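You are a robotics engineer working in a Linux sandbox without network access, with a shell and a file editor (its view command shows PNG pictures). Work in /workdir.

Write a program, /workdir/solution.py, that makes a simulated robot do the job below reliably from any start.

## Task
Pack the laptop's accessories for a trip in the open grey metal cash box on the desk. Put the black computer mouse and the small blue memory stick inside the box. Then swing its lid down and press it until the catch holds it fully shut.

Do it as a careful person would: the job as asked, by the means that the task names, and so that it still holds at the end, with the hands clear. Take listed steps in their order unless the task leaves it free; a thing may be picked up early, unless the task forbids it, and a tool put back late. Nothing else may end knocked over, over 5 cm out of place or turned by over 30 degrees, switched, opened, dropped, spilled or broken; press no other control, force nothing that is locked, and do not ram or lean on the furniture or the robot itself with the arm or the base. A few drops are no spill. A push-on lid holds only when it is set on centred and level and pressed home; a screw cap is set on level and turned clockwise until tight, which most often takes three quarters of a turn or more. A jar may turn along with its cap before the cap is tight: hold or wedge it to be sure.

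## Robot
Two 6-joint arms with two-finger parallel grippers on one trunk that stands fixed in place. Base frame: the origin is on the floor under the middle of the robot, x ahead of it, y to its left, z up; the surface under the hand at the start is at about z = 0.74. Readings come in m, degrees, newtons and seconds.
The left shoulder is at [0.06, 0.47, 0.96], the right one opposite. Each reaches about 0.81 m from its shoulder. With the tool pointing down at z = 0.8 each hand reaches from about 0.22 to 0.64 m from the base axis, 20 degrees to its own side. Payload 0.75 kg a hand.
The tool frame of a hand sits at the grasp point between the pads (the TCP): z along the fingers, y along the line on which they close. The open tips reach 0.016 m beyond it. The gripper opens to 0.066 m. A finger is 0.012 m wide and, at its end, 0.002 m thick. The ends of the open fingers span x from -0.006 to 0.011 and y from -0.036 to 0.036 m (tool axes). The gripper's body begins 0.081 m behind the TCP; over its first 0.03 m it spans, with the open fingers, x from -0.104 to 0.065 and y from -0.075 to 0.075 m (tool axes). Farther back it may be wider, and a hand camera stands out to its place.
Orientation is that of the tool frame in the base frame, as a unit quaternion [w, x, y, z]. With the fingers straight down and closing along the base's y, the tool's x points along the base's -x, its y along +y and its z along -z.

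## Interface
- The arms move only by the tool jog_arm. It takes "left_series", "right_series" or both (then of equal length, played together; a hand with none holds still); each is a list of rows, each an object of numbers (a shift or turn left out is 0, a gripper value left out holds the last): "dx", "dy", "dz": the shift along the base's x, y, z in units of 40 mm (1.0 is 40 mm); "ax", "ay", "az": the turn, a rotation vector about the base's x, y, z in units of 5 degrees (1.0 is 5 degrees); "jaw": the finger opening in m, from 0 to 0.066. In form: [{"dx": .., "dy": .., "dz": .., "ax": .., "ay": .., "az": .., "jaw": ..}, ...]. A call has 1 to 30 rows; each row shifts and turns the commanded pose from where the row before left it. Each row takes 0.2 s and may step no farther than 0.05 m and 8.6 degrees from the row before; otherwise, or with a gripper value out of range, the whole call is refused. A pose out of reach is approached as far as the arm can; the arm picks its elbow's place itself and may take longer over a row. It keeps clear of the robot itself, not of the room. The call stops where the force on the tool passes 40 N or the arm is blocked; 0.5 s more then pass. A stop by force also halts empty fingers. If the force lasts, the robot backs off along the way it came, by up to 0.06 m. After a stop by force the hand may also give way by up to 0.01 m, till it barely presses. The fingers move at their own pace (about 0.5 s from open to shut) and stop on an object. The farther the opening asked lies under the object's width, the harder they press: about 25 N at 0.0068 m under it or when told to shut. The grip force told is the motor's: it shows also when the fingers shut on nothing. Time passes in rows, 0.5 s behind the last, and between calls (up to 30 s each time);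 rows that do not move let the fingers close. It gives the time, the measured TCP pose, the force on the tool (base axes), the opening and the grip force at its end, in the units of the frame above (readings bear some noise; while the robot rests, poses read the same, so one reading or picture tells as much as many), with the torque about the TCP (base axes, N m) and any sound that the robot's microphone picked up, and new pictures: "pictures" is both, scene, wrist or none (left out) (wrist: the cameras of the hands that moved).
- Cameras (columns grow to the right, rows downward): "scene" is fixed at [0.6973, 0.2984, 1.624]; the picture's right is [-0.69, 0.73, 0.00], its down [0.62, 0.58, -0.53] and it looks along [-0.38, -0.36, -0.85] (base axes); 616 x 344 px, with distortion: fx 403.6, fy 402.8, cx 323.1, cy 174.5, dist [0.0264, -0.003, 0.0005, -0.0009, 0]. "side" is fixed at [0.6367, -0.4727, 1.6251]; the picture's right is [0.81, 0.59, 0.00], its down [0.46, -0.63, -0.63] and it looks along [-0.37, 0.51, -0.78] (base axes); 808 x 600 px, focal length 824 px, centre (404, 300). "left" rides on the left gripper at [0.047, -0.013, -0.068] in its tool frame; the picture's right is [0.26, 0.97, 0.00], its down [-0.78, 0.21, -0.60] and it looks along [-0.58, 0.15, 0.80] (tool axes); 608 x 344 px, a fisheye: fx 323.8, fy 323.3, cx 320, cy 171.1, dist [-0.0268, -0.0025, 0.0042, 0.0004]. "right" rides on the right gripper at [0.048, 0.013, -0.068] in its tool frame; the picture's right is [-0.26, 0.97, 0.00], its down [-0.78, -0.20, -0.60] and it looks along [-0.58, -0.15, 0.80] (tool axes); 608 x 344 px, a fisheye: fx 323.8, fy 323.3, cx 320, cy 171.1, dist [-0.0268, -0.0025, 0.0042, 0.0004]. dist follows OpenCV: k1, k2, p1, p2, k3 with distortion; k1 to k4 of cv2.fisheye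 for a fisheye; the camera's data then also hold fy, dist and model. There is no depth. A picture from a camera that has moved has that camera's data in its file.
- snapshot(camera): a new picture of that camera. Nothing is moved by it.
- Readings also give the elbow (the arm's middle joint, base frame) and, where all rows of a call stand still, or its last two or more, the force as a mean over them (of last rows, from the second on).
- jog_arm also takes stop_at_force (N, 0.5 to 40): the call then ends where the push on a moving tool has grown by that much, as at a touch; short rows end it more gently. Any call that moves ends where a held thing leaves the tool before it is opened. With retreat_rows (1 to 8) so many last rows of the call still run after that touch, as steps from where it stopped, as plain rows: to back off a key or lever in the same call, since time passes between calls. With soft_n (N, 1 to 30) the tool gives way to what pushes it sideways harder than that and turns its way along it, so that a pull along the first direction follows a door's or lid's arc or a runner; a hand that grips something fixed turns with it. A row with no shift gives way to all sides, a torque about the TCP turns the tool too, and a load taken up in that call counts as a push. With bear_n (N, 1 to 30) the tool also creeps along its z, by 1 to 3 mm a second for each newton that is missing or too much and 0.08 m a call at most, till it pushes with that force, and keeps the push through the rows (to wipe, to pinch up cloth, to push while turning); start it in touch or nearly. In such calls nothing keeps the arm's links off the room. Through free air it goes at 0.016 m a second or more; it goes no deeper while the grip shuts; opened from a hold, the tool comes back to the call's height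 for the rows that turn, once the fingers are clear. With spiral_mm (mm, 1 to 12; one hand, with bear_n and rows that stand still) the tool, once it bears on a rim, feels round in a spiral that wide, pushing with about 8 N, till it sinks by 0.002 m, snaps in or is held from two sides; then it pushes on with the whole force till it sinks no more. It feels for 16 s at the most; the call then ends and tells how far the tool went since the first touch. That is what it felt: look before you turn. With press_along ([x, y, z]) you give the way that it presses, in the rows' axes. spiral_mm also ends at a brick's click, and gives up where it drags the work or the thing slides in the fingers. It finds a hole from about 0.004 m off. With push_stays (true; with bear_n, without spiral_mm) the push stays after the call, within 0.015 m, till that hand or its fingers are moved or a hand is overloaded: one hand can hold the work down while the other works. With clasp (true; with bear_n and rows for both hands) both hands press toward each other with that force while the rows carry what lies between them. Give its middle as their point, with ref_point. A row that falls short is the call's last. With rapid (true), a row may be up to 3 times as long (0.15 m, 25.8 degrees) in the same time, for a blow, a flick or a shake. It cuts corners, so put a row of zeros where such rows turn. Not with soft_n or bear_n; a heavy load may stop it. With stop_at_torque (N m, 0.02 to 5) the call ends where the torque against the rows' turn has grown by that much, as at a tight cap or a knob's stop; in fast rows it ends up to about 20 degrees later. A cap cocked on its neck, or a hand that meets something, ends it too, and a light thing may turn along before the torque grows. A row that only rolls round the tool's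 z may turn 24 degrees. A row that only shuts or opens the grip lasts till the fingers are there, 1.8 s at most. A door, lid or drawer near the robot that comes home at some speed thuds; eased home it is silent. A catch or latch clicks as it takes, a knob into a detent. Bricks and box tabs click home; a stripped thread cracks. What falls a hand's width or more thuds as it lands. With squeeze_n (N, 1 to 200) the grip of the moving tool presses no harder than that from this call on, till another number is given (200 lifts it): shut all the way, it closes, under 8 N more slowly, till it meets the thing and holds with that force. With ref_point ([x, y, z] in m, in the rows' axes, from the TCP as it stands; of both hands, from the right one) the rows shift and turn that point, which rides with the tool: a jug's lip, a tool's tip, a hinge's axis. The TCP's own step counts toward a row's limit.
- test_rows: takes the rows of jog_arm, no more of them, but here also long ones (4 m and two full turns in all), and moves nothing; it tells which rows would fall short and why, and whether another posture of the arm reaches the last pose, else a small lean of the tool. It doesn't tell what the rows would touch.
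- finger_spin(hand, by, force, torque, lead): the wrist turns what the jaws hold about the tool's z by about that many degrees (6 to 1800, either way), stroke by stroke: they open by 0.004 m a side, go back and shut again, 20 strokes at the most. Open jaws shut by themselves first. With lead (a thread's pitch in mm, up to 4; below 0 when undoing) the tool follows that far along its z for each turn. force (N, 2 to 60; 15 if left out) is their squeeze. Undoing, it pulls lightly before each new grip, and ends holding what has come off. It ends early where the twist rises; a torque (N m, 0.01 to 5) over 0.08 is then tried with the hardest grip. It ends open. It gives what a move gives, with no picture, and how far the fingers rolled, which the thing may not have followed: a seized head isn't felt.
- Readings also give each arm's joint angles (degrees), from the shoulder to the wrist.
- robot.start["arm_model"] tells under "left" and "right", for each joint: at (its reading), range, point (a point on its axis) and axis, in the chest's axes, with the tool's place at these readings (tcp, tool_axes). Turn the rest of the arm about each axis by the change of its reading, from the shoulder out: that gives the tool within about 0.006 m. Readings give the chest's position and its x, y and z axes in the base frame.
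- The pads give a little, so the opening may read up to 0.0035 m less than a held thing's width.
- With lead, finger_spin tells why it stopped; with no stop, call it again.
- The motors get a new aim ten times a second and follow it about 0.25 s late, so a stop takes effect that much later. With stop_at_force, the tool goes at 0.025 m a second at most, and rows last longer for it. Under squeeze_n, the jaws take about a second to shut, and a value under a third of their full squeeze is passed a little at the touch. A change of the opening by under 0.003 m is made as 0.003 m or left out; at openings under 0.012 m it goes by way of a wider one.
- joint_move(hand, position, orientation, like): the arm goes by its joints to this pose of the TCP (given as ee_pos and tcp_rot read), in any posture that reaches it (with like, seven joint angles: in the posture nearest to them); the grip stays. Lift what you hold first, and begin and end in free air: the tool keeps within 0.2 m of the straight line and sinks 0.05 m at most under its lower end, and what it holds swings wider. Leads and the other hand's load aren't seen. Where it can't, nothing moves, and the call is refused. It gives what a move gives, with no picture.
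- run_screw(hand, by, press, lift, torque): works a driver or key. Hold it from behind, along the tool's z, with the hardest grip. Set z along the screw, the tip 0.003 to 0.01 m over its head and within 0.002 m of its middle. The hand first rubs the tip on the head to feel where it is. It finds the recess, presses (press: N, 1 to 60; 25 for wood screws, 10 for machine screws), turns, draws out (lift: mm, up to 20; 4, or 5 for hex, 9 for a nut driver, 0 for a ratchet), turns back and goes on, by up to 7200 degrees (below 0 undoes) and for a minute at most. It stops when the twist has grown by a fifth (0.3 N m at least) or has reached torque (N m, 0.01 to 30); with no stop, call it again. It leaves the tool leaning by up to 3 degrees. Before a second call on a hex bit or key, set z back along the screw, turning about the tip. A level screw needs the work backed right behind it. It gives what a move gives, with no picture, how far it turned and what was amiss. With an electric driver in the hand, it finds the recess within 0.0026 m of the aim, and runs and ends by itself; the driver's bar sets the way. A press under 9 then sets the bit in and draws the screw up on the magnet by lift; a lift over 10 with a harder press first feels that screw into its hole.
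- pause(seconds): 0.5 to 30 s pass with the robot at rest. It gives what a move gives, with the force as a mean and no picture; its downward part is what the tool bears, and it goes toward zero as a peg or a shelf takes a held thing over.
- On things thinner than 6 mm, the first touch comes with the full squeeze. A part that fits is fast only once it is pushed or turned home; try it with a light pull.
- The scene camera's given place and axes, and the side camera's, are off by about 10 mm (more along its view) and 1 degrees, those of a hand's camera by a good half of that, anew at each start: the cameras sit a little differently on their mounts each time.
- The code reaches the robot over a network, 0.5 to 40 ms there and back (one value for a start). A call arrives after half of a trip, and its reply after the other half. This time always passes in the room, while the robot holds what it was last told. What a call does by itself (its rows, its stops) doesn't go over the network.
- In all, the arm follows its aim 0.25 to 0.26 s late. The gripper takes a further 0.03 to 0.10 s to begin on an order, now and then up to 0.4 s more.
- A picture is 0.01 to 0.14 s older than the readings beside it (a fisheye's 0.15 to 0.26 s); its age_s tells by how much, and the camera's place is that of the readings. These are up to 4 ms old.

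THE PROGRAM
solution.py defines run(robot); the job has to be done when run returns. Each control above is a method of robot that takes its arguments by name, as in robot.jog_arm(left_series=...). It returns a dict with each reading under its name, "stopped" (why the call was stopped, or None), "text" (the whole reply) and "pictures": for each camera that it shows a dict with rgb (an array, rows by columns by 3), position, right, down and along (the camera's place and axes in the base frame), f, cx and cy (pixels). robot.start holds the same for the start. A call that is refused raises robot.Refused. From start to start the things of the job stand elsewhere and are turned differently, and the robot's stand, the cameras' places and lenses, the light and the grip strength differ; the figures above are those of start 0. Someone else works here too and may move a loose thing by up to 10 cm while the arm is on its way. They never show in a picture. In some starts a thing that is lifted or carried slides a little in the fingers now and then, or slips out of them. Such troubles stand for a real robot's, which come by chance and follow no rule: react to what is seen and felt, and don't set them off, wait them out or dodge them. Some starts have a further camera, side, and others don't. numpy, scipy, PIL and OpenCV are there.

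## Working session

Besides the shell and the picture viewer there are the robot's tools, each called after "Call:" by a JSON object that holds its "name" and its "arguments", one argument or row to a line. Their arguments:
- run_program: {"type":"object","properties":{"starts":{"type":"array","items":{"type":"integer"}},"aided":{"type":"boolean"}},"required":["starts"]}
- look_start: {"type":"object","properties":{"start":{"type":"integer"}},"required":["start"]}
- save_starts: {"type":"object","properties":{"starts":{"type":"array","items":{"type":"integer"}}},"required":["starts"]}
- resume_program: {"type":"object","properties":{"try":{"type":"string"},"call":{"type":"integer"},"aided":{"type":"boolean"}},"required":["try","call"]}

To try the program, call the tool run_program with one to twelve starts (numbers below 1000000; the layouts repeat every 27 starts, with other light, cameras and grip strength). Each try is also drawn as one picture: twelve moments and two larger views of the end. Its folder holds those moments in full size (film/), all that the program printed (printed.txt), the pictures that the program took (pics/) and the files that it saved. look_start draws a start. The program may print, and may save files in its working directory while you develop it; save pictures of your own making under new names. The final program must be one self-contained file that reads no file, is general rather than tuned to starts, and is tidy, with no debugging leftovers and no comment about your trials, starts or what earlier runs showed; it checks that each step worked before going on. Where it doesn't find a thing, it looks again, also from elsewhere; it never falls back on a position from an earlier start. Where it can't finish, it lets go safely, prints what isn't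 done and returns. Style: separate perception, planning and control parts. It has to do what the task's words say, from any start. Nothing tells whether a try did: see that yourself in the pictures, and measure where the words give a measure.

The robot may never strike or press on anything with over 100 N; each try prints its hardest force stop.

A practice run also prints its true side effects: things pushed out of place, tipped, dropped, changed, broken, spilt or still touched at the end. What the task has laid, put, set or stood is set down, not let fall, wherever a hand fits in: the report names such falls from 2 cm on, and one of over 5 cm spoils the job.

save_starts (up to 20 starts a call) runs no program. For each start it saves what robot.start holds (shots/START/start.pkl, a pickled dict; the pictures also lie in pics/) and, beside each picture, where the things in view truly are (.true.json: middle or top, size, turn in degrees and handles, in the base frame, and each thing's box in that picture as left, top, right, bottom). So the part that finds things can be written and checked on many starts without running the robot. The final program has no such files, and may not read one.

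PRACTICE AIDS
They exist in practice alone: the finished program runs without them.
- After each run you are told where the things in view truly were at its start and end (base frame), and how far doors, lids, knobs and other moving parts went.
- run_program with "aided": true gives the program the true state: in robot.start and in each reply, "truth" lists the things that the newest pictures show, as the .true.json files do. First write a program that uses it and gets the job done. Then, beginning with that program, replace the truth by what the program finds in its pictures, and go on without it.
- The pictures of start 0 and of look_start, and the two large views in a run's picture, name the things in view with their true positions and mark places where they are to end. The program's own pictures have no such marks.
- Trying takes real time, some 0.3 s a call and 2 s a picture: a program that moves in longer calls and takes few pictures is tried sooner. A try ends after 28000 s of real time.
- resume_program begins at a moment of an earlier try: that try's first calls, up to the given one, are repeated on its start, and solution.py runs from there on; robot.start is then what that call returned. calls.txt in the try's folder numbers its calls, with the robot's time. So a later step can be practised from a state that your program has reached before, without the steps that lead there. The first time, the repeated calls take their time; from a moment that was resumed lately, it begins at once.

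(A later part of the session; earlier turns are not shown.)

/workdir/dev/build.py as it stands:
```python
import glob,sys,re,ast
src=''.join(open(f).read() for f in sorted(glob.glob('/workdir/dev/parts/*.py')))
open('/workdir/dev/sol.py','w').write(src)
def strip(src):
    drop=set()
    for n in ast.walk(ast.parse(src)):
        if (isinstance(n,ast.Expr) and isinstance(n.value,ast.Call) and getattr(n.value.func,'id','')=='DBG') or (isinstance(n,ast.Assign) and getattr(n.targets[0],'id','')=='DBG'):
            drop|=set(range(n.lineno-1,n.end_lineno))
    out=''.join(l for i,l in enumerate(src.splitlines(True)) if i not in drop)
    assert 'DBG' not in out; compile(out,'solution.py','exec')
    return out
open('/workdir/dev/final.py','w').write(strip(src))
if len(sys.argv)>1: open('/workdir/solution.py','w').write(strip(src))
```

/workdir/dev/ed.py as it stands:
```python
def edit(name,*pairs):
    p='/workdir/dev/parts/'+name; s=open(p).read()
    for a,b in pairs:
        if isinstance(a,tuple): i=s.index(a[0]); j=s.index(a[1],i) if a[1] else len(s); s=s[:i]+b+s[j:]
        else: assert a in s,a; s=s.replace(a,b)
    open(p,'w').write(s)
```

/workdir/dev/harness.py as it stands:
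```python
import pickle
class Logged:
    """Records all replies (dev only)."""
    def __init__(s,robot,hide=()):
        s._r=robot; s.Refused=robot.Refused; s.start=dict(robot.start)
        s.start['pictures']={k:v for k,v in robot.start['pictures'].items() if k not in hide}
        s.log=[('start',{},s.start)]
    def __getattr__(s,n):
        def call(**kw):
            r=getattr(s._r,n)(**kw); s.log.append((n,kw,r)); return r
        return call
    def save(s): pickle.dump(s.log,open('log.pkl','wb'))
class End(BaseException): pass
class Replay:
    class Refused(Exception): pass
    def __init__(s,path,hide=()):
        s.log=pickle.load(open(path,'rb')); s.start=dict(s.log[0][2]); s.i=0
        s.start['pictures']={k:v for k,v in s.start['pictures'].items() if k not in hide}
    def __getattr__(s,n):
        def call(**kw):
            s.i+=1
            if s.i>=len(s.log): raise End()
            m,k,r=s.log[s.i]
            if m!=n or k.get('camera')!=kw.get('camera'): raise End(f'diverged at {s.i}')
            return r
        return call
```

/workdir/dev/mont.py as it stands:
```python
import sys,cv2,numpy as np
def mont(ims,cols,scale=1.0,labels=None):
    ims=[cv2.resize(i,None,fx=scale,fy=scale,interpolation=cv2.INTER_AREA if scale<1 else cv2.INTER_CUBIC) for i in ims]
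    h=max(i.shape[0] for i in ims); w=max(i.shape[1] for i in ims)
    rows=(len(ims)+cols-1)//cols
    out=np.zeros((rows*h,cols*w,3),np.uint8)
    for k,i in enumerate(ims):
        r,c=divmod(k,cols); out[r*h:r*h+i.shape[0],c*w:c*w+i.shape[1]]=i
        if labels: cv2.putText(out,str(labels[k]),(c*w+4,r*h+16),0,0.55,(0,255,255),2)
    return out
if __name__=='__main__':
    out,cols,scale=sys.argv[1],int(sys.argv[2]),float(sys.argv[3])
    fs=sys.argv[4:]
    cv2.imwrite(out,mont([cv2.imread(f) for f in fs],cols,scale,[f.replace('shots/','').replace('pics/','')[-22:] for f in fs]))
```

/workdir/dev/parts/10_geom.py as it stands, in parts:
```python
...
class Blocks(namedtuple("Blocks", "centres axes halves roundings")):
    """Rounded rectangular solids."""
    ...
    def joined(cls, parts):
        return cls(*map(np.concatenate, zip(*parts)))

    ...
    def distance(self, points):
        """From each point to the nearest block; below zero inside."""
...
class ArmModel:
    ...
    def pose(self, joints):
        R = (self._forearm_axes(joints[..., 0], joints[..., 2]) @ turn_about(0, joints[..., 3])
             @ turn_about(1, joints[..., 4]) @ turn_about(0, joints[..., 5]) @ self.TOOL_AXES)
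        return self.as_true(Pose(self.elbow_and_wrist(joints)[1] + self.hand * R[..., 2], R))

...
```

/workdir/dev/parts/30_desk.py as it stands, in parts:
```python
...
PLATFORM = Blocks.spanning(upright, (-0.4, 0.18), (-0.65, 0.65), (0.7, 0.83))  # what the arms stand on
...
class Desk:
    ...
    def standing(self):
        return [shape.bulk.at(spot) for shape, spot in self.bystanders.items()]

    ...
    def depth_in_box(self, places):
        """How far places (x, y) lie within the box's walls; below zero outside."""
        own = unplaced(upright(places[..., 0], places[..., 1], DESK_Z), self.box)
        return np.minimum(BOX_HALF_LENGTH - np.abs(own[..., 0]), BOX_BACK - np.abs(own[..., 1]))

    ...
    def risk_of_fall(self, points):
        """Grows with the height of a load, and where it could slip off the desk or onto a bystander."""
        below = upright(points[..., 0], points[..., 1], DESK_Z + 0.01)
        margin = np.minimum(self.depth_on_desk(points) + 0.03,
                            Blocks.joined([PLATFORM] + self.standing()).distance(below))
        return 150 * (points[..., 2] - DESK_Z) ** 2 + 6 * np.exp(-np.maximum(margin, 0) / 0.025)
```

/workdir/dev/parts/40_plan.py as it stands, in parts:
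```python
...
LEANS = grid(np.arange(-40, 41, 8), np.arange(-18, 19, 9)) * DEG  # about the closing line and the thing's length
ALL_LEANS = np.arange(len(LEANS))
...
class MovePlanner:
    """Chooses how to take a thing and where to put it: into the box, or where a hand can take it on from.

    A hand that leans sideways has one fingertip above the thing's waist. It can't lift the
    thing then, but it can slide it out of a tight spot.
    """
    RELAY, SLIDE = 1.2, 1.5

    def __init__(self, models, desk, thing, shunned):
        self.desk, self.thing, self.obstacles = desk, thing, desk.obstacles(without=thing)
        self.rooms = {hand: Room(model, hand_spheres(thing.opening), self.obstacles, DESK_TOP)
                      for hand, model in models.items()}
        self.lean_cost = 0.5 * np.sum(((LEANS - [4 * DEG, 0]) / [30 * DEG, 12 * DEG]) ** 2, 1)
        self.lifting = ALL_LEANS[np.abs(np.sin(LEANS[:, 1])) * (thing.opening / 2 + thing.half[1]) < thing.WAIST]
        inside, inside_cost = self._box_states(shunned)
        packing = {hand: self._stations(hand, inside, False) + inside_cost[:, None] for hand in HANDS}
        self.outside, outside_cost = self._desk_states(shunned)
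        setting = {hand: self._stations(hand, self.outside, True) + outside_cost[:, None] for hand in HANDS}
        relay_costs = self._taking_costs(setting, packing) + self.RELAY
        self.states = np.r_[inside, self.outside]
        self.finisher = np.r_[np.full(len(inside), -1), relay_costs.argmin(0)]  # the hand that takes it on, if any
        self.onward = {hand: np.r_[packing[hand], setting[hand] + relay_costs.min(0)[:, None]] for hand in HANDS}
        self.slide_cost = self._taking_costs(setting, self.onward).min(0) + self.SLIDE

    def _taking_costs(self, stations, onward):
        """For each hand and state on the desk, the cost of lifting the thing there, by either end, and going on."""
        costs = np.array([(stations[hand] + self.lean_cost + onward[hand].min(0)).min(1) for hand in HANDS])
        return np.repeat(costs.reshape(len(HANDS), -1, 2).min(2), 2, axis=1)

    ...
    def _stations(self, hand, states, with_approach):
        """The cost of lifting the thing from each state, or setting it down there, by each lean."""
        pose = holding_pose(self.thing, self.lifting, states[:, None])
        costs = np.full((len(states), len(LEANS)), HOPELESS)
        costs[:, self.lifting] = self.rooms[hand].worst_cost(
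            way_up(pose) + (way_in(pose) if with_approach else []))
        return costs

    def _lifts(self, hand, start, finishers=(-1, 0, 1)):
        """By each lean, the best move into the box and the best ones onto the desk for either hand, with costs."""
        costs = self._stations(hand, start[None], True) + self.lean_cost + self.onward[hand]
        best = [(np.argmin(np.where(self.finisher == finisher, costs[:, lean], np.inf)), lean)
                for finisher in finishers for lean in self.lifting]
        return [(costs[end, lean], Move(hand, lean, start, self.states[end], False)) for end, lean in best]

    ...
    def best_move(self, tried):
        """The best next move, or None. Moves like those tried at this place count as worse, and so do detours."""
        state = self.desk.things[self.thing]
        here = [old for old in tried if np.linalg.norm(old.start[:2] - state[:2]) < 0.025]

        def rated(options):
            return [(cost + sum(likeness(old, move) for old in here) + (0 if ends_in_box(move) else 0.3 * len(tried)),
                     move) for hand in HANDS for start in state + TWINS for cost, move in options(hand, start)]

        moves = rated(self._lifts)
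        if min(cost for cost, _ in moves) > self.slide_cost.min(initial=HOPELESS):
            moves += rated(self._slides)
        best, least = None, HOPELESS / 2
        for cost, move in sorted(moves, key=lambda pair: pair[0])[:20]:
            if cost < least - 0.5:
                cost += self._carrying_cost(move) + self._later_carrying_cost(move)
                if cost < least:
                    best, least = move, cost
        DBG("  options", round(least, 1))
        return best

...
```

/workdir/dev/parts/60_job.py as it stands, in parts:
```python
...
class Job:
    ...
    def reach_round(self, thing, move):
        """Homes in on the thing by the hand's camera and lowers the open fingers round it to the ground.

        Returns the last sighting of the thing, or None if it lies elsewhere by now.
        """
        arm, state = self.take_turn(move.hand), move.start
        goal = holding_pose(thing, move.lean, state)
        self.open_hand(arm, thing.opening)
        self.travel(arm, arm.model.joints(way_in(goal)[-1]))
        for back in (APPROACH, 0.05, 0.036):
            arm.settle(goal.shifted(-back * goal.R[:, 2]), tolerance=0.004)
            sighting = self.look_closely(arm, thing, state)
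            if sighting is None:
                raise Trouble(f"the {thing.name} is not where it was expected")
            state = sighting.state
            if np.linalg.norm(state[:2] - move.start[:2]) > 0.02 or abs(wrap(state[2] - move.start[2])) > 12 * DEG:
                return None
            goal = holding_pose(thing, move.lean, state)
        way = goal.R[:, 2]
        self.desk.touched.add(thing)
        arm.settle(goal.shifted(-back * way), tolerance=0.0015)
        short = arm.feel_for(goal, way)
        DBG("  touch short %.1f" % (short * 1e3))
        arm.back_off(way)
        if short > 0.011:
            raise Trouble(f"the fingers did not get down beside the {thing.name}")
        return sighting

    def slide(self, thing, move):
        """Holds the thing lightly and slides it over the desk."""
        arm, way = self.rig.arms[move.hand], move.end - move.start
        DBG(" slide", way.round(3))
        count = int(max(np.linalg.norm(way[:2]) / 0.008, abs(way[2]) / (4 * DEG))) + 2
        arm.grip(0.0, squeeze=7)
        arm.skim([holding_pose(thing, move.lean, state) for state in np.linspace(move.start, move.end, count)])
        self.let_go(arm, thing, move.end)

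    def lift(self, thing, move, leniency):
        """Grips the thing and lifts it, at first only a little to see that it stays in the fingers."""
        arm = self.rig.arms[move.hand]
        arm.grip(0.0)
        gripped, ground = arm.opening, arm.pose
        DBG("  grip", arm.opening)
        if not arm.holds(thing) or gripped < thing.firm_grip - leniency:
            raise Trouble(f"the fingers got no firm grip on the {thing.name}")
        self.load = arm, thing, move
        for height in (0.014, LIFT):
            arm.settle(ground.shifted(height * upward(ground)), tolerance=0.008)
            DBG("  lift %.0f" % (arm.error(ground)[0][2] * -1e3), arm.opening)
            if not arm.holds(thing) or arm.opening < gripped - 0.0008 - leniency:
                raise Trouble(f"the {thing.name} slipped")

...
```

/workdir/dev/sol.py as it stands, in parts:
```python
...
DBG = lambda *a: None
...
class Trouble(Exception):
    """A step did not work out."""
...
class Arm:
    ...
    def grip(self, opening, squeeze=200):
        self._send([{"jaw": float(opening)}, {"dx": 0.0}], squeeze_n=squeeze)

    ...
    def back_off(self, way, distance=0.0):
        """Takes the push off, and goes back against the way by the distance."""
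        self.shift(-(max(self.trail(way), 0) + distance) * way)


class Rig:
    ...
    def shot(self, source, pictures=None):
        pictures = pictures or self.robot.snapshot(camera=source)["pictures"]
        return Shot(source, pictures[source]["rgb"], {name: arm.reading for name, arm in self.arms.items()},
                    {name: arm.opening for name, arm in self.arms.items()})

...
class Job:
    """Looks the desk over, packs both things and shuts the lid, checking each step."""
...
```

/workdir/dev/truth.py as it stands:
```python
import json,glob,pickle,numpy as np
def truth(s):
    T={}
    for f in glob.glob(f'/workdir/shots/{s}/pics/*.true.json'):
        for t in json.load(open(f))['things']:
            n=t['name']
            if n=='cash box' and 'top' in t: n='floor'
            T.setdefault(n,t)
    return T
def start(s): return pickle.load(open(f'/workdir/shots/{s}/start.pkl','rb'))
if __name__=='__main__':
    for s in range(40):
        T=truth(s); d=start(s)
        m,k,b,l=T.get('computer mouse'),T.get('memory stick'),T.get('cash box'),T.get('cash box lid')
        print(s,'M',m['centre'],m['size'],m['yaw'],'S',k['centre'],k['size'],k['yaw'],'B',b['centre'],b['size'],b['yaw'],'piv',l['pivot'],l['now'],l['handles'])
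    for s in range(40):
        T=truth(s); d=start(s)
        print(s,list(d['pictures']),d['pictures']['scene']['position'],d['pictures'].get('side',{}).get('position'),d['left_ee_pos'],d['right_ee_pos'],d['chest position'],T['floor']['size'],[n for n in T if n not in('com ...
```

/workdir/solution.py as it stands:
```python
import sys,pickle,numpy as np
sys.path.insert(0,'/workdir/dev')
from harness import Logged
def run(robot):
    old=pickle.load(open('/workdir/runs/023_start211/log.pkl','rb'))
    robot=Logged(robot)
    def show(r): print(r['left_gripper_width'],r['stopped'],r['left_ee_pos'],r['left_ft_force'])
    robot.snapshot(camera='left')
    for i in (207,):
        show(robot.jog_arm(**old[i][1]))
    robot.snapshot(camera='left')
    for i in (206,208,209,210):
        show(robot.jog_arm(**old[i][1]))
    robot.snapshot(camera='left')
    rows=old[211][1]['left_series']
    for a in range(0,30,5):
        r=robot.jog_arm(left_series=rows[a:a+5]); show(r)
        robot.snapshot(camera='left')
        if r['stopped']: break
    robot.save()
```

```bash
cd /workdir && cat dev/parts/50_control.py; cat dev/t7.py; cat /tmp/t7_before.txt; cat dev/devrun.py
```

```text
# =============================================================================
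# Control
# =============================================================================

class Trouble(Exception):
    """A step did not work out."""


Shot = namedtuple("Shot", "source rgb readings openings")


class Arm:
    """One arm: what it was told, what it reads, and its moves."""
    STEP, SWING = 0.028, 6 * DEG

    def __init__(self, robot, name):
        self.robot, self.name = robot, name
        self.model = ArmModel(robot.start["arm_model"][name], np.array(robot.start["chest position"]))
        self.read(robot.start)
        self.command = self.reading
        self.eye = HandEye(robot.start["pictures"][name], self.reading)
        self.clicks = 0

    def read(self, reply):
        w, x, y, z = reply[self.name + "_tcp_rot"]
        self.reading = Pose(np.array(reply[self.name + "_ee_pos"]), Rotation.from_quat([x, y, z, w]).as_matrix())
        self.opening = reply[self.name + "_gripper_width"]
        self.force = np.array(reply[self.name + "_ft_force"])

    @property
    def pose(self):
        return self.model.as_true(self.reading)

    @property
    def joints(self):
        return self.model.joints(self.pose)

    @property
    def is_stretched(self):
        """Whether the elbow is so straight that the joints' friction alone may read as an overload."""
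        return self.joints[1] - self.joints[2] < 38 * DEG

    def _send(self, rows, **options):
        """Plays the rows; False if they ended early near the limit of the arm's reach."""
        for first in range(0, len(rows), 30):
            try:
                reply = self.robot.jog_arm(**{self.name + "_series": rows[first:first + 30]}, **options)
            except self.robot.Refused as refusal:
                self.command = self.reading
                raise Trouble(f"a move of the {self.name} arm was refused ({refusal})") from refusal
            self.read(reply)
            self.clicks += "click" in str(reply.get("heard"))
            stop = reply["stopped"]
            if stop or "out of reach" in reply["text"]:
                self.command = self.reading
                if stop and not ("passed its limit" in stop and self.is_stretched):
                    raise Trouble(f"the {self.name} arm {stop.split(';')[0]}")
                DBG("  ENDED EARLY", reply["text"].split("\n")[0])
                return False
        return True

    def _run(self, commands, rest=0):
        """Sends commanded poses, one to a row, and then rows of rest."""
        rows = []
        for command in commands:
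            step = np.r_[(command.p - self.command.p) / 0.04, turn_vector(command.R @ self.command.R.T) / (5 * DEG)]
            rows.append(dict(zip(("dx", "dy", "dz", "ax", "ay", "az"), step.tolist())))
            self.command = command
        return self._send(rows + [{"dx": 0.0}] * rest)

    def follow(self, path, pace=1.0, sag=0.0):
        """Runs along a path of joint angles, easing in and out; returns whether it got to the end.

        It aims higher than the path by the sag.
        """
        fine = ndimage.zoom(path, (8, 1), order=1, mode="nearest")
        poses = self.model.as_read(self.model.pose(fine)).shifted(sag * UP)
        fading = np.linspace(1, 0, len(fine))[:, None]
        poses = Pose(poses.p + fading * (self.command.p - poses.p[0]),
                     turn(fading * turn_vector(self.command.R @ poses.R[0].T)) @ poses.R)
        swings = np.linalg.norm(turn_vector(poses.R[1:] @ np.swapaxes(poses.R[:-1], 1, 2)), axis=1)
        shifts = np.linalg.norm(np.diff(poses.p, axis=0), axis=1)
        progress = np.r_[0, np.cumsum(np.maximum(shifts / self.STEP, swings / self.SWING))] / pace
        count = int(progress[-1]) + 4
        speeds = np.minimum(np.minimum(np.arange(1, count + 1), np.arange(count, 0, -1)), 3)
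        marks = np.searchsorted(progress, np.cumsum(speeds) / speeds.sum() * progress[-1] - 1e-9)
        return self._run([poses.pick(min(mark, len(fine) - 1)) for mark in marks], rest=1)

    def shift(self, shift, swing=(0, 0, 0), step=0.012):
        """Shifts and turns the command along a straight line."""
        count = int(max(np.linalg.norm(shift) / step, np.linalg.norm(swing) / (4 * DEG))) + 1
        p, R = self.command
        self._run([Pose(p + share * shift, turn(share * np.array(swing)) @ R)
                   for share in np.arange(1, count + 1) / count])

    def grip(self, opening, squeeze=200):
        self._send([{"jaw": float(opening)}, {"dx": 0.0}], squeeze_n=squeeze)

    def rest(self, seconds):
        self._run([], rest=round(seconds / 0.2))

    def holds(self, thing):
        return thing.half[2] < self.opening < 2 * thing.half[1] + 0.0035

    def error(self, goal):
        return goal.p - self.pose.p, turn_vector(goal.R @ self.pose.R.T)

    def settle(self, goal, tolerance=0.002):
        """Makes up for the joints' friction until the hand reads as being at the goal."""
        for _ in range(5):
            shift, swing = self.error(goal)
            if np.linalg.norm(shift) < tolerance and np.linalg.norm(swing) < 1.5 * DEG:
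                break
            self.shift(0.9 * shift, 0.7 * swing)

    def trail(self, way):
        """How far the hand stays behind its command; it grows with the push on what the hand meets."""
        return (self.command.p - self.reading.p) @ way

    def feel_for(self, goal, way, beyond=0.014):
        """Goes down along the way, holding the line through the goal, until the hand is held up.

        That shows in a trail and an upward force beyond those of a free move.
        Returns how far before the goal it was.
        """
        free_trail, free_forces = 0.01, [8.0]
        for _ in range(45):
            shift, swing = self.error(goal)
            left = shift @ way
            if left < -beyond:
                break
            step, before = np.clip(left - 0.008, 0.003, 0.009), self.reading.p
            self.shift(step * way + 0.7 * (shift - left * way), 0.5 * swing)
            if (self.reading.p - before) @ way > 0.75 * step and self.force[2] > 2:
                free_trail, free_forces = max(self.trail(way), 0), free_forces[-2:] + [self.force[2]]
            DBG("   feel left %.1f step %.1f moved %.1f trail %.1f side %s F %s" % (left * 1e3, step * 1e3, (self.reading.p - before) @ way * 1e3, self.trail(way) * 1e3, ((self.error(goal)[0] - (self.error(goal)[0] @ way) * way) * 1e3).round(1), self.force.tolist()))
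            lag, push = self.trail(way) - free_trail, self.force[2] - np.median(free_forces)
            if lag > 0.012 or push > 12 or (lag > 0.005 and push > 3.5):
                break
        return self.error(goal)[0] @ way

    def skim(self, poses):
        """Goes through poses that lie close together, keeping the fingertips lightly on the desk."""
        for pose in poses:
            shift, swing = self.error(pose)
            sinking = np.clip(0.005 - self.trail(-UP), -0.002, 0.003)
            DBG("   skim err", (shift * 1e3).round(1), "trail %.1f" % (self.trail(-UP) * 1e3), self.opening, self.force.tolist())
            self.shift(np.r_[0.9 * shift[:2], -sinking], 0.7 * swing)

    def press_down(self, force):
        """Presses on what the hand touches until it reads that force, or nearly as much as the robot allows."""
        for _ in range(20):
            if self.force[2] > force or np.linalg.norm(self.force) > 31:
                break
            self.shift(-0.002 * UP)
        self.rest(0.6)

    def back_off(self, way, distance=0.0):
        """Takes the push off, and goes back against the way by the distance."""
        self.shift(-(max(self.trail(way), 0) + distance) * way)


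class Rig:
    """Both arms and all cameras."""

    def __init__(self, robot):
        self.robot = robot
        self.arms = {name: Arm(robot, name) for name in HANDS}
        self.fixed = {name: Camera(data) for name, data in robot.start["pictures"].items() if name not in HANDS}
        self.spreads = {name: (0.8 * DEG, 0.010) for name in self.fixed} | dict.fromkeys(HANDS, (2.8 * DEG, 0.005))

    def other(self, arm):
        return self.arms[HANDS[1 - HANDS.index(arm.name)]]

    def shot(self, source, pictures=None):
        pictures = pictures or self.robot.snapshot(camera=source)["pictures"]
        return Shot(source, pictures[source]["rgb"], {name: arm.reading for name, arm in self.arms.items()},
                    {name: arm.opening for name, arm in self.arms.items()})

    def fixed_shots(self):
        return [self.shot(name) for name in self.fixed]

    def view(self, shot, known=None):
        """The shot with what is known by now about its camera; the robot and known blocks are masked out."""
        if shot.source in HANDS:
            arm = self.arms[shot.source]
            camera = arm.eye.camera(arm.model.as_true(shot.readings[arm.name]))
            hidden = arm.eye.finger_mask(shot.openings[arm.name])
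        else:
            camera, hidden = self.fixed[shot.source], np.zeros(shot.rgb.shape[:2], np.uint8)
        for name, arm in self.arms.items():
            if name != shot.source:
                joints = arm.model.joints(arm.model.as_true(shot.readings[name]))
                centres, radii = arm_spheres(arm.model, joints, hand_spheres(shot.openings[name]))
                upper_arm = np.linspace(centres[-1], arm.model.shoulder, 8)
                mask_spheres(hidden, camera, np.r_[centres, upper_arm], np.r_[radii, [0.05] * 8] + 0.012)
        if known:
            mask_blocks(hidden, camera, known)
        return View(shot.source, shot.rgb, camera, self.spreads[shot.source], hidden)

    def correct(self, views, fit):
        """Takes the camera errors of a fit over: as the hands' tilts and as the fixed cameras' places."""
        for source in {view.source for view in views}:
            own = [i for i, view in enumerate(views) if view.source == source]
            if source in HANDS:
                model = self.arms[source].model
                tilts = [fit.changes[i][:3] @ model.heading(views[i].camera.pivot) for i in own]
                model.tilt = model.tilt + np.average(tilts, axis=0, weights=fit.supports[own] ** 4)
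                self.spreads[source] = (1.0 * DEG, 0.004)
            else:
                self.fixed[source] = views[own[-1]].camera.nudged(fit.changes[own[-1]])
                self.spreads[source] = (0.15 * DEG, 0.002)
from surv import *
from truth import start
class R: pass
r=R(); r.start=start(0); rig=Rig(r); M={h:a.model for h,a in rig.arms.items()}
EN={2:[.557,.242],22:[.457,.242],13:[.507,.342],16:[.507,.292]}
def tdesk(s):
    T=truth(s); d=Desk(); d.box=tspot(s); d.explored=True
    e=None
    for ss in (s,s+27):
        if ss<40 and 'laptop enter key' in truth(ss): e=np.array(truth(ss)['laptop enter key']['centre'][:2])
    if e is None: e=np.array(EN.get(s,[.507,.292]))
    for sh,o in zip(BYSTANDERS,([-.022,.12],[.227,-.104],[.195,-.267])): d.bystanders[sh]=np.r_[e+o,-np.pi/2]
    for th in(MOUSE,STICK): d.things[th]=np.r_[T[th.name]['centre'][:2],T[th.name]['yaw']*DEG,0]; d.stood_on.append(d.things[th][:2])
    return d
if __name__=='__main__':
  for s in map(int,sys.argv[1:]) if len(sys.argv)>1 else range(27):
    d=tdesk(s); line=''; t0=time.time()
    for th in(MOUSE,STICK):
        line+=' | '+th.name[-5:]
        for k in range(4):
            P=MovePlanner(M,d,th,[]); g=P.best_move([])
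            if not g: line+=' NONE'; break
            if g.slides: line+=' SLIDE %s(%d,%d) %s'%(g.hand[0],*np.round(LEANS[g.lean]/DEG),np.round((g.end-g.start)[:3]*[1e3,1e3,1/DEG]))
            else: line+=' %s(%d,%d) %.1f/%.1f h%.1f'%(g.hand[0],*np.round(LEANS[g.lean]/DEG),P._stations(g.hand,g.start[None],True)[0,g.lean],P._stations(g.hand,g.end[None],False)[0,g.lean],P._carrying_cost(g))
            d.things[th]=g.end
            if d.is_packed(th): break
    for f in(plan_swing,plan_press):
        b=f(M,d); line+=' | '+('NONE' if b is None else '%s %d sl%d'%(b[0][0],np.arccos(-b[1][0].R[2,2])/DEG+.5,min(M[b[0]].slack(M[b[0]].joints(p)) for p in b[1])/DEG))
    print(s,line,'%.0fs'%(time.time()-t0),flush=True)
0  | mouse l(-16,0) 1.7/0.3 h0.2 r(-32,0) 1.3/0.4 h1.0 | stick r(-8,0) 2.4/0.1 h1.1 | l 24 sl9 | r 0 sl36 6s
1  | mouse l(24,0) 0.1/0.5 h0.4 | stick l(16,0) 0.1/0.9 h0.2 | r 24 sl19 | l 12 sl12 3s
2  | mouse l(32,0) 0.9/1.0 h0.3 | stick l(8,0) 0.0/0.0 h0.1 r(-24,9) 0.4/0.9 h0.3 | r 24 sl17 | r 12 sl6 5s
3  | mouse l(16,0) 0.1/0.2 h0.3 | stick l(24,9) 0.1/0.7 h0.3 | r 24 sl17 | r 0 sl17 5s
4  | mouse r(-24,0) 0.9/0.3 h0.3 | stick r(16,0) 0.2/0.1 h0.3 | r 36 sl20 | r 0 sl26 4s
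5  | mouse l(-8,0) 1.0/0.2 h0.7 l(16,0) 0.0/0.6 h0.5 | stick l(16,0) 0.2/0.0 h0.1 r(-16,0) 0.3/0.1 h0.4 | l 24 sl5 | r 0 sl36 10s
6  | mouse SLIDE l(24,9) [-58. -35.   3.] l(16,0) 0.1/0.7 h0.3 | stick r(-24,0) 0.4/0.2 h0.4 | r 24 sl10 | r 0 sl18 4s
7  | mouse l(-16,0) 0.2/0.0 h0.1 r(-16,0) 0.3/0.1 h0.3 | stick l(16,9) 0.0/0.8 h0.3 | r 24 sl20 | r 0 sl12 6s
8  | mouse l(24,0) 3.0/1.8 h0.3 | stick l(-8,0) 0.5/0.1 h0.2 r(-32,9) 1.6/0.3 h1.9 | r 24 sl19 | r 0 sl14 16s
9  | mouse l(16,0) 0.6/0.6 h0.3 | stick l(32,9) 0.1/0.7 h0.3 | r 24 sl10 | l 12 sl14 4s
10  | mouse SLIDE l(-16,18) [-31.   9. -33.] l(24,0) 1.7/1.8 h0.9 | stick r(16,9) 1.1/0.1 h0.5 | l 36 sl8 | r 0 sl33 4s
11  | mouse l(24,0) 0.1/0.3 h0.2 | stick l(16,-9) 0.2/0.1 h0.2 r(8,0) 0.1/0.1 h0.3 | r 24 sl9 | r 0 sl32 8s
12  | mouse r(-32,0) 0.6/0.4 h0.3 | stick r(16,9) 0.3/0.1 h0.3 | r 24 sl10 | r 0 sl16 5s
13  | mouse l(16,0) 0.1/0.3 h0.3 | stick l(8,0) 0.0/0.5 h0.2 | r 24 sl19 | l 0 sl12 4s
14  | mouse r(32,0) 1.2/0.4 h0.4 | stick l(8,0) 0.0/0.0 h0.1 r(-16,0) 0.0/0.1 h0.2 | r 36 sl6 | r 0 sl17 6s
15  | mouse l(8,0) 0.1/0.0 h0.1 r(-8,0) 0.2/0.1 h0.3 | stick r(-8,9) 1.1/0.0 h0.4 | r 24 sl9 | r 0 sl18 5s
16  | mouse l(-8,0) 0.0/0.4 h0.2 | stick l(8,-9) 0.0/0.3 h0.3 | r 24 sl13 | r 0 sl21 5s
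17  | mouse l(0,0) 0.0/0.1 h0.1 r(-16,0) 0.2/0.2 h0.3 | stick r(0,-9) 2.8/0.1 h0.4 | r 24 sl7 | r 12 sl14 5s
18  | mouse l(16,0) 0.0/0.4 h0.3 | stick l(24,-9) 0.0/1.8 h0.4 | r 24 sl9 | r 0 sl33 5s
19  | mouse l(24,0) 0.0/0.5 h0.3 | stick l(32,9) 0.0/0.7 h0.3 | r 24 sl18 | r 0 sl12 4s
20  | mouse l(-16,0) 0.3/0.6 h0.3 | stick r(8,0) 0.2/0.1 h0.3 | r 48 sl10 | r 0 sl24 3s
21  | mouse l(-8,0) 0.0/0.0 h0.1 r(-8,0) 0.1/0.1 h0.2 | stick r(0,-9) 0.2/0.1 h0.3 | r 24 sl26 | r 0 sl27 5s
22  | mouse SLIDE l(-8,-9) [-14. -21. -18.] l(-8,0) 1.2/2.2 h1.0 | stick l(32,-9) 0.6/2.0 h0.2 r(24,-9) 1.3/0.2 h0.3 | l 24 sl10 | r 0 sl33 6s
23  | mouse l(8,0) 0.3/0.0 h0.1 r(0,0) 0.1/0.1 h0.3 | stick r(-16,9) 0.4/0.1 h0.4 | r 24 sl23 | r 0 sl14 6s
24  | mouse l(8,0) 0.1/0.0 h0.1 r(-8,0) 0.0/0.1 h0.3 | stick r(-8,-9) 0.2/0.1 h0.3 | r 48 sl2 | r 0 sl35 5s
25  | mouse l(16,0) 0.0/0.5 h0.3 | stick l(16,0) 0.5/0.0 h0.1 r(32,-9) 0.9/0.3 h0.3 | r 48 sl7 | r 0 sl24 6s
26  | mouse l(8,0) 0.3/0.2 h0.4 | stick l(16,0) 0.0/0.3 h0.2 | r 24 sl16 | l 0 sl15 3s
import sys
sys.path.insert(0,'/workdir/dev')
import sol,time
from harness import Logged
HIDE=()
def run(robot):
    robot=Logged(robot,HIDE); f=open('dbg.txt','w')
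    def dbg(*a): print('[%d]'%(len(robot.log)-1),*a,file=f,flush=True)
    sol.DBG=dbg
    def pr(*a): dbg('PRINT',*a); print(*a)
    sol.print=pr
    try: sol.run(robot)
    finally: robot.save()
```

```bash
cd /workdir/dev && cat > /tmp/e1.py <<'EOF'
from ed import edit
edit('60_job.py',
("""        arm.back_off(way)
        if short > 0.011:
            raise Trouble(""","""        if short > 0.011:
            arm.back_off(way)
            raise Trouble("""),
("""lowers the open fingers round it to the ground.

        Returns the last sighting""","""lowers the open fingers round it to the ground.

        The fingertips are left bearing on the ground. Returns the last sighting"""),
("""        arm.grip(0.0, squeeze=7)
""","""        arm.back_off(arm.pose.R[:, 2])
        arm.grip(0.0, squeeze=7)
"""),
("""        arm.grip(0.0)
        gripped, ground""","""        arm.grip(0.0)
        arm.back_off(arm.pose.R[:, 2])
        gripped, ground"""))
edit('40_plan.py',
("""        self.lifting = ALL_LEANS[""","""        self.lifting_cost = self.lean_cost + self.ASKEW * (LEANS[:, 1] != 0)
        self.lifting = ALL_LEANS["""),
("RELAY, SLIDE = 1.2, 1.5","RELAY, SLIDE, ASKEW, PER_METRE = 1.2, 1.5, 1.6, 3.0"),
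("(stations[hand] + self.lean_cost + onward[hand].min(0))","(stations[hand] + self.lifting_cost + onward[hand].min(0))"),
("""        costs = self._stations(hand, start[None], True) + self.lean_cost + self.onward[hand]
""","""        lengths = np.linalg.norm(self.states[:, :2] - start[:2], axis=1)
        costs = self._stations(hand, start[None], True) + self.lifting_cost + self.onward[hand]
        costs += self.PER_METRE * lengths[:, None]
"""),
("""        relay_costs = self._taking_costs(setting, packing) + self.RELAY
""","""        relay_costs = self._taking_costs(setting, packing) + self.RELAY
        relay_costs += self.PER_METRE * np.maximum(-desk.depth_in_box(self.outside), 0)
"""))
edit('30_desk.py',
('''where it could slip off the desk or onto a bystander."""''','''where it could slip off the desk, onto a bystander or into the box."""'''),
("""                            Blocks.joined([PLATFORM] + self.standing()).distance(below))
""","""                            Blocks.joined([PLATFORM] + self.standing()).distance(below))
        margin = np.minimum(margin, -self.depth_in_box(points))
"""))
EOF
python /tmp/e1.py 2>&1 || (cat ed.py); PYTHONPATH=. python /tmp/e1.py 2>&1 | tail -3; cd /workdir; python dev/build.py; cd dev; grep -n "ASKEW\|PER_METRE" parts/*.py; grep -n "def upright" -A6 parts/10_geom.py; grep -n "^MOUSE\|^STICK" -B2 -A6 parts/15_models.py
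```

```text
Traceback (most recent call last):
  File "/tmp/e1.py", line 1, in <module>
    from ed import edit
ModuleNotFoundError: No module named 'ed'
def edit(name,*pairs):
    p='/workdir/dev/parts/'+name; s=open(p).read()
    for a,b in pairs:
        if isinstance(a,tuple): i=s.index(a[0]); j=s.index(a[1],i) if a[1] else len(s); s=s[:i]+b+s[j:]
        else: assert a in s,a; s=s.replace(a,b)
    open(p,'w').write(s)
parts/40_plan.py:153:    RELAY, SLIDE, ASKEW, PER_METRE = 1.2, 1.5, 1.6, 3.0
parts/40_plan.py:160:        self.lifting_cost = self.lean_cost + self.ASKEW * (LEANS[:, 1] != 0)
parts/40_plan.py:167:        relay_costs += self.PER_METRE * np.maximum(-desk.depth_in_box(self.outside), 0)
parts/40_plan.py:215:        costs += self.PER_METRE * lengths[:, None]
165-
166-
167:MOUSE = Thing("computer mouse", (0.0525, 0.030, 0.017), (2, 2.3), lambda rgb: rgb.mean(2),
168-              rolls=range(105, 256, 15), reach=0.0525, opening=FULL_OPEN, firm_grip=0.058)
169:STICK = Thing("memory stick", (0.019, 0.009, 0.0045), (12, 10),
170-              lambda rgb: 120 * np.minimum((rgb[..., 0] + 12) / (rgb[..., 2] + 12), 1) ** 2,
171-              rolls=[90], reach=0.031, opening=0.036, firm_grip=0.007)
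```

```bash
cd /workdir/dev && cat > /tmp/e2.py <<'EOF'
from ed import edit
edit('40_plan.py',
("""        relay_costs = self._taking_costs(setting, packing) + self.RELAY
        relay_costs += self.PER_METRE * np.maximum(-desk.depth_in_box(self.outside), 0)
""","""        remoteness = self.PER_METRE * (0.04 - desk.depth_in_box(self.outside))
        relay_costs = self._taking_costs(setting, packing) + self.RELAY + remoteness
"""),
(".min(0) + self.SLIDE\n",".min(0) + self.SLIDE + remoteness\n"),
("""    RELAY, SLIDE, ASKEW, PER_METRE = 1.2, 1.5, 1.6, 3.0
""","""    RELAY, SLIDE, ASKEW, PER_METRE = 1.2, 1.5, 1.6, 3.0  # costs of a stopover, a slide, a sideways lean and the way
"""))
EOF
PYTHONPATH=. python /tmp/e2.py; cd /workdir; python dev/build.py; cd dev; (python t7.py $(seq 0 13) > /tmp/t7a.txt 2>&1 &  python t7.py $(seq 14 26) > /tmp/t7b.txt 2>&1; wait); cat /tmp/t7a.txt /tmp/t7b.txt
```

```text
0  | mouse l(-16,0) 1.7/0.3 h0.2 r(-32,0) 1.3/0.4 h2.0 | stick r(-8,0) 2.4/0.1 h2.2 | l 24 sl9 | r 0 sl36 36s
1  | mouse l(24,0) 0.1/0.5 h0.8 | stick l(16,0) 0.1/0.9 h0.5 | r 24 sl19 | l 12 sl12 7s
2  | mouse l(32,0) 0.9/1.0 h0.6 | stick l(8,0) 0.0/0.0 h0.1 r(-24,0) 0.7/1.2 h0.8 | r 24 sl17 | r 12 sl6 40s
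3  | mouse l(16,0) 0.1/0.2 h0.7 | stick l(24,0) 0.3/0.9 h0.7 | r 24 sl17 | r 0 sl17 14s
4  | mouse r(-24,0) 0.9/0.3 h0.8 | stick r(24,0) 0.2/0.2 h0.6 | r 36 sl20 | r 0 sl26 13s
5  | mouse l(0,0) 0.9/0.3 h0.0 l(16,0) 0.1/0.6 h1.6 | stick l(16,0) 0.2/0.0 h0.1 r(-16,0) 0.3/0.1 h1.1 | l 24 sl5 | r 0 sl36 41s
6  | mouse SLIDE l(24,9) [-58. -35.   3.] l(16,0) 0.1/0.7 h0.7 | stick r(-16,0) 0.7/0.1 h0.8 | r 24 sl10 | r 0 sl18 28s
7  | mouse l(-16,0) 0.2/0.0 h0.1 r(-16,0) 0.3/0.2 h0.7 | stick l(8,0) 0.0/0.0 h0.1 r(-16,0) 0.1/0.1 h0.6 | r 24 sl20 | r 0 sl12 56s
8  | mouse l(24,0) 3.0/1.8 h0.7 | stick l(-8,0) 0.5/0.1 h0.2 r(-32,9) 1.6/0.3 h2.1 | r 24 sl19 | r 0 sl14 44s
9  | mouse l(16,0) 0.6/0.6 h0.7 | stick l(24,0) 0.0/1.5 h0.7 | r 24 sl10 | l 12 sl14 13s
10  | mouse SLIDE l(-16,18) [-31.   9. -33.] l(24,0) 1.7/1.8 h1.3 | stick r(16,9) 1.1/0.1 h1.2 | l 36 sl8 | r 0 sl33 17s
11  | mouse l(-16,0) 0.0/0.7 h0.6 | stick SLIDE l(8,-9) [  57. -110.    3.] r(-8,0) 0.3/0.1 h0.8 | r 24 sl9 | r 0 sl32 29s
12  | mouse r(-32,0) 0.6/0.4 h0.7 | stick SLIDE l(8,9) [ 33. -30.  10.] r(8,0) 0.1/0.1 h0.7 | r 24 sl10 | r 0 sl16 36s
13  | mouse l(16,0) 0.1/0.3 h0.7 | stick l(8,0) 0.0/0.5 h0.6 | r 24 sl19 | l 0 sl12 18s
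14  | mouse r(32,0) 1.2/0.4 h0.7 | stick l(8,0) 0.0/0.0 h0.1 r(8,0) 0.1/0.1 h0.8 | r 36 sl6 | r 0 sl17 61s
15  | mouse l(0,0) 0.2/0.0 h0.1 r(8,0) 0.2/0.1 h0.6 | stick l(16,0) 0.1/0.0 h0.1 r(0,0) 0.1/0.1 h0.9 | r 24 sl9 | r 0 sl18 56s
16  | mouse l(-8,0) 0.0/0.4 h0.6 | stick l(8,0) 0.1/0.6 h0.5 | r 24 sl13 | r 0 sl21 13s
17  | mouse l(0,0) 0.0/0.1 h0.1 r(-16,0) 0.2/0.2 h0.7 | stick SLIDE l(-8,18) [59. 34.  9.] r(-8,0) 0.2/0.1 h1.2 | r 24 sl7 | r 12 sl14 32s
18  | mouse l(16,0) 0.0/0.4 h0.7 | stick l(24,0) 0.3/0.0 h0.1 r(-16,0) 0.3/0.1 h1.1 | r 24 sl9 | r 0 sl33 48s
19  | mouse l(24,0) 0.0/0.5 h0.7 | stick l(32,0) 0.0/1.1 h0.6 | r 24 sl18 | r 0 sl12 18s
20  | mouse l(-16,0) 0.3/0.6 h0.7 | stick r(8,0) 0.2/0.1 h0.6 | r 48 sl10 | r 0 sl24 12s
21  | mouse l(-8,0) 0.0/0.0 h0.0 r(-8,0) 0.1/0.1 h0.7 | stick r(0,-9) 0.2/0.1 h0.8 | r 24 sl26 | r 0 sl27 28s
22  | mouse SLIDE l(-8,-9) [-14. -21. -18.] l(-8,0) 1.2/2.2 h1.7 | stick l(24,0) 0.5/2.4 h0.2 r(32,0) 2.1/0.7 h0.7 | l 24 sl10 | r 0 sl33 22s
23  | mouse l(8,0) 0.3/0.1 h0.1 r(0,0) 0.0/0.1 h0.7 | stick l(32,0) 0.0/0.0 h0.1 r(8,0) 0.0/0.2 h0.8 | r 24 sl23 | r 0 sl14 57s
24  | mouse l(8,0) 0.1/0.1 h0.1 r(-8,0) 0.1/0.1 h0.6 | stick l(16,0) 0.1/0.0 h0.1 r(0,0) 0.0/0.1 h1.1 | r 48 sl2 | r 0 sl35 52s
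25  | mouse l(-16,0) 0.0/0.5 h0.7 | stick l(16,0) 0.5/0.0 h0.1 r(-32,0) 0.8/0.3 h1.1 | r 48 sl7 | r 0 sl24 10s
26  | mouse l(-16,0) 0.1/0.4 h0.7 | stick l(0,0) 0.0/0.2 h0.5 | r 24 sl16 | l 0 sl15 6s
```

```bash
cd /workdir/dev && cat > /tmp/e3.py <<'EOF'
from ed import edit
edit('40_plan.py',("if cost < least - 0.5:","if cost < least - 1.0:"))
EOF
PYTHONPATH=. python /tmp/e3.py; cd /workdir; python dev/build.py; cd dev; export OMP_NUM_THREADS=1 OPENBLAS_NUM_THREADS=1; (python t7.py $(seq 0 13) > /tmp/t7a.txt 2>&1 &  python t7.py $(seq 14 26) > /tmp/t7b.txt 2>&1; wait); cat /tmp/t7a.txt /tmp/t7b.txt; cat t11.py
```

```text
0  | mouse l(-16,0) 1.7/0.3 h0.2 r(-32,0) 1.3/0.4 h2.0 | stick r(-8,0) 2.4/0.1 h2.2 | l 24 sl9 | r 0 sl36 6s
1  | mouse l(24,0) 0.1/0.5 h0.8 | stick l(16,0) 0.1/0.9 h0.5 | r 24 sl19 | l 12 sl12 3s
2  | mouse l(32,0) 0.9/1.0 h0.6 | stick l(8,0) 0.0/0.0 h0.1 r(-24,0) 0.7/1.2 h0.8 | r 24 sl17 | r 12 sl6 5s
3  | mouse l(16,0) 0.1/0.2 h0.7 | stick l(24,0) 0.3/0.9 h0.7 | r 24 sl17 | r 0 sl17 4s
4  | mouse r(-24,0) 0.9/0.3 h0.8 | stick r(16,0) 0.2/0.1 h0.7 | r 36 sl20 | r 0 sl26 4s
5  | mouse l(0,0) 0.9/0.3 h0.0 l(16,0) 0.1/0.6 h1.6 | stick l(16,0) 0.2/0.0 h0.1 r(-16,0) 0.3/0.1 h1.1 | l 24 sl5 | r 0 sl36 10s
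6  | mouse SLIDE l(24,9) [-58. -35.   3.] l(16,0) 0.1/0.7 h0.7 | stick r(-16,0) 0.7/0.1 h0.8 | r 24 sl10 | r 0 sl18 4s
7  | mouse l(-16,0) 0.2/0.0 h0.1 r(-16,0) 0.3/0.2 h0.7 | stick l(0,0) 0.0/0.0 h0.1 r(8,0) 0.1/0.1 h0.7 | r 24 sl20 | r 0 sl12 9s
8  | mouse l(24,0) 3.0/1.8 h0.7 | stick l(-8,0) 0.5/0.1 h0.2 r(-32,9) 1.6/0.3 h2.1 | r 24 sl19 | r 0 sl14 10s
9  | mouse l(16,0) 0.6/0.6 h0.7 | stick l(24,0) 0.0/1.5 h0.7 | r 24 sl10 | l 12 sl14 3s
10  | mouse SLIDE l(-16,18) [-31.   9. -33.] l(24,0) 1.7/1.8 h1.3 | stick r(16,9) 1.1/0.1 h1.2 | l 36 sl8 | r 0 sl33 4s
11  | mouse l(24,0) 0.1/0.3 h0.7 | stick SLIDE l(16,-9) [  57. -110.   23.] r(8,0) 0.3/0.1 h0.8 | r 24 sl9 | r 0 sl32 6s
12  | mouse l(0,0) 0.0/0.0 h0.0 r(16,0) 0.4/0.2 h0.7 | stick SLIDE l(8,9) [ 33. -30.  10.] r(8,0) 0.1/0.1 h0.8 | r 24 sl10 | r 0 sl16 6s
13  | mouse l(16,0) 0.1/0.3 h0.7 | stick l(8,0) 0.0/0.5 h0.6 | r 24 sl19 | l 0 sl12 3s
14  | mouse l(8,0) 0.1/0.1 h0.0 r(24,0) 0.2/0.1 h0.9 | stick l(8,0) 0.0/0.0 h0.1 r(8,0) 0.1/0.1 h0.8 | r 36 sl6 | r 0 sl17 7s
15  | mouse l(8,0) 0.1/0.0 h0.1 r(-8,0) 0.2/0.1 h0.7 | stick l(16,0) 0.1/0.0 h0.1 r(-8,0) 0.0/0.1 h1.0 | r 24 sl9 | r 0 sl18 9s
16  | mouse l(-8,0) 0.0/0.4 h0.6 | stick l(8,0) 0.1/0.6 h0.5 | r 24 sl13 | r 0 sl21 4s
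17  | mouse l(0,0) 0.0/0.1 h0.1 r(-16,0) 0.2/0.2 h0.7 | stick SLIDE l(-8,18) [59. 34.  9.] r(-8,0) 0.2/0.1 h1.2 | r 24 sl7 | r 12 sl14 7s
18  | mouse l(16,0) 0.0/0.4 h0.7 | stick l(24,0) 0.3/0.0 h0.1 r(-16,0) 0.3/0.1 h1.1 | r 24 sl9 | r 0 sl33 6s
19  | mouse l(24,0) 0.0/0.5 h0.7 | stick l(8,0) 0.0/0.0 h0.1 r(16,0) 0.1/0.2 h0.7 | r 24 sl18 | r 0 sl12 7s
20  | mouse l(-16,0) 0.3/0.6 h0.7 | stick r(8,0) 0.2/0.1 h0.6 | r 48 sl10 | r 0 sl24 3s
21  | mouse l(-8,0) 0.0/0.0 h0.0 r(-8,0) 0.1/0.1 h0.7 | stick r(0,-9) 0.2/0.1 h0.8 | r 24 sl26 | r 0 sl27 6s
22  | mouse SLIDE l(-8,-9) [-14. -21. -18.] l(-8,0) 1.2/2.2 h1.7 | stick l(24,0) 0.5/2.4 h0.2 r(32,0) 2.1/0.7 h0.7 | l 24 sl10 | r 0 sl33 6s
23  | mouse l(8,0) 0.3/0.1 h0.1 r(0,0) 0.0/0.1 h0.7 | stick l(-16,0) 0.3/0.0 h0.2 r(8,0) 0.0/0.2 h0.8 | r 24 sl23 | r 0 sl14 10s
24  | mouse l(8,0) 0.1/0.1 h0.1 r(-8,0) 0.1/0.1 h0.6 | stick l(16,0) 0.1/0.0 h0.1 r(0,0) 0.0/0.1 h1.1 | r 48 sl2 | r 0 sl35 9s
25  | mouse l(-16,0) 0.0/0.5 h0.7 | stick l(16,0) 0.5/0.0 h0.1 r(-32,0) 0.8/0.3 h1.1 | r 48 sl7 | r 0 sl24 5s
26  | mouse l(-16,0) 0.1/0.4 h0.7 | stick l(8,0) 0.0/0.1 h0.6 | r 24 sl16 | l 0 sl15 4s
from t7 import *
from mont import mont
import pickle
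px=lambda p:np.int32(np.round(np.c_[(p[:,0]-.1)*380,(.42-p[:,1])*380]))
def one(s):
    d=tdesk(s); im=np.full((300,250,3),255,np.uint8); line=''
    for sh,sp in[(OPEN_BOX,d.box),*d.bystanders.items()]: cv2.polylines(im,[px(placed(sh.footprint,sp)[[0,1,3,2]])],True,(0,0,0))
    cv2.polylines(im,[px(placed(box_lid(LID_OPEN)(np.array([-.124,.124]),.168,.02),d.box))],True,(0,0,255),2)
    for th,col in((MOUSE,(0,140,0)),(STICK,(255,0,0))):
        for k in range(4):
            P=MovePlanner(M,d,th,[]); g=P.best_move([])
            if not g: line+=' NONE'; break
            if not g.slides:
                m=M[g.hand]; ends=[m.joints(way_up(holding_pose(th,g.lean,e))[-1]) for e in(g.start,g.end)]
                p=m.pose(P._carrying_path(g) if hasattr(P,'_carrying_path') else plan_path(Room(m,loaded_spheres(th,g.lean),P.obstacles),*ends,True)).p
                cv2.polylines(im,[px(p)],False,col,1); cv2.circle(im,px(p)[0].tolist(),3,col,-1)
                cv2.putText(im,'%d'%((p[:,2].max()-DESK_Z-.016)*1e3),px(p)[15].tolist(),0,.4,col)
                line+=' %s%s h%d L%d'%(th.name[0],g.hand[0],(p[:,2].max()-DESK_Z-.016)*1e3,np.linalg.norm(np.diff(p,axis=0),axis=1).sum()*1e3)
            else: line+=' slide'
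            d.things[th]=g.end
            if d.is_packed(th): break
    return im,line
if __name__=='__main__':
    from multiprocessing import Pool
    with Pool(2) as p: R=p.map(one,range(27))
    for s,r in enumerate(R): print(s,r[1])
    cv2.imwrite('../pics/log.png',mont([r[0] for r in R],7,.8,[str(s) for s in range(27)]))
```

```bash
cd /workdir && cat > dev/devrun2.py <<'EOF'
import sys
sys.path.insert(0,'/workdir/dev')
import sol,time
from harness import Logged
HIDE=()
def run(robot):
    robot=Logged(robot,HIDE); f=open('dbg.txt','w')
    def dbg(*a): print('[%d]'%(len(robot.log)-1),*a,file=f,flush=True)
    sol.DBG=dbg
    def pr(*a): dbg('PRINT',*a); print(*a)
    sol.print=pr
    if not hasattr(sol,'_carry'):
        sol._carry=sol.Job.carry_over
        def carry(self,state):
            arm,thing,_=self.load
            self.rig.shot(arm.name); sol.DBG('  PIC0',thing.name,arm.name,arm.opening)
            try: return sol._carry(self,state)
            finally: self.rig.shot(arm.name); sol.DBG('  PIC1',thing.name,arm.name,arm.opening)
        sol.Job.carry_over=carry
    try: sol.run(robot)
    finally: robot.save()
EOF
cp dev/devrun2.py solution.py
```

```text
(no output)
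```

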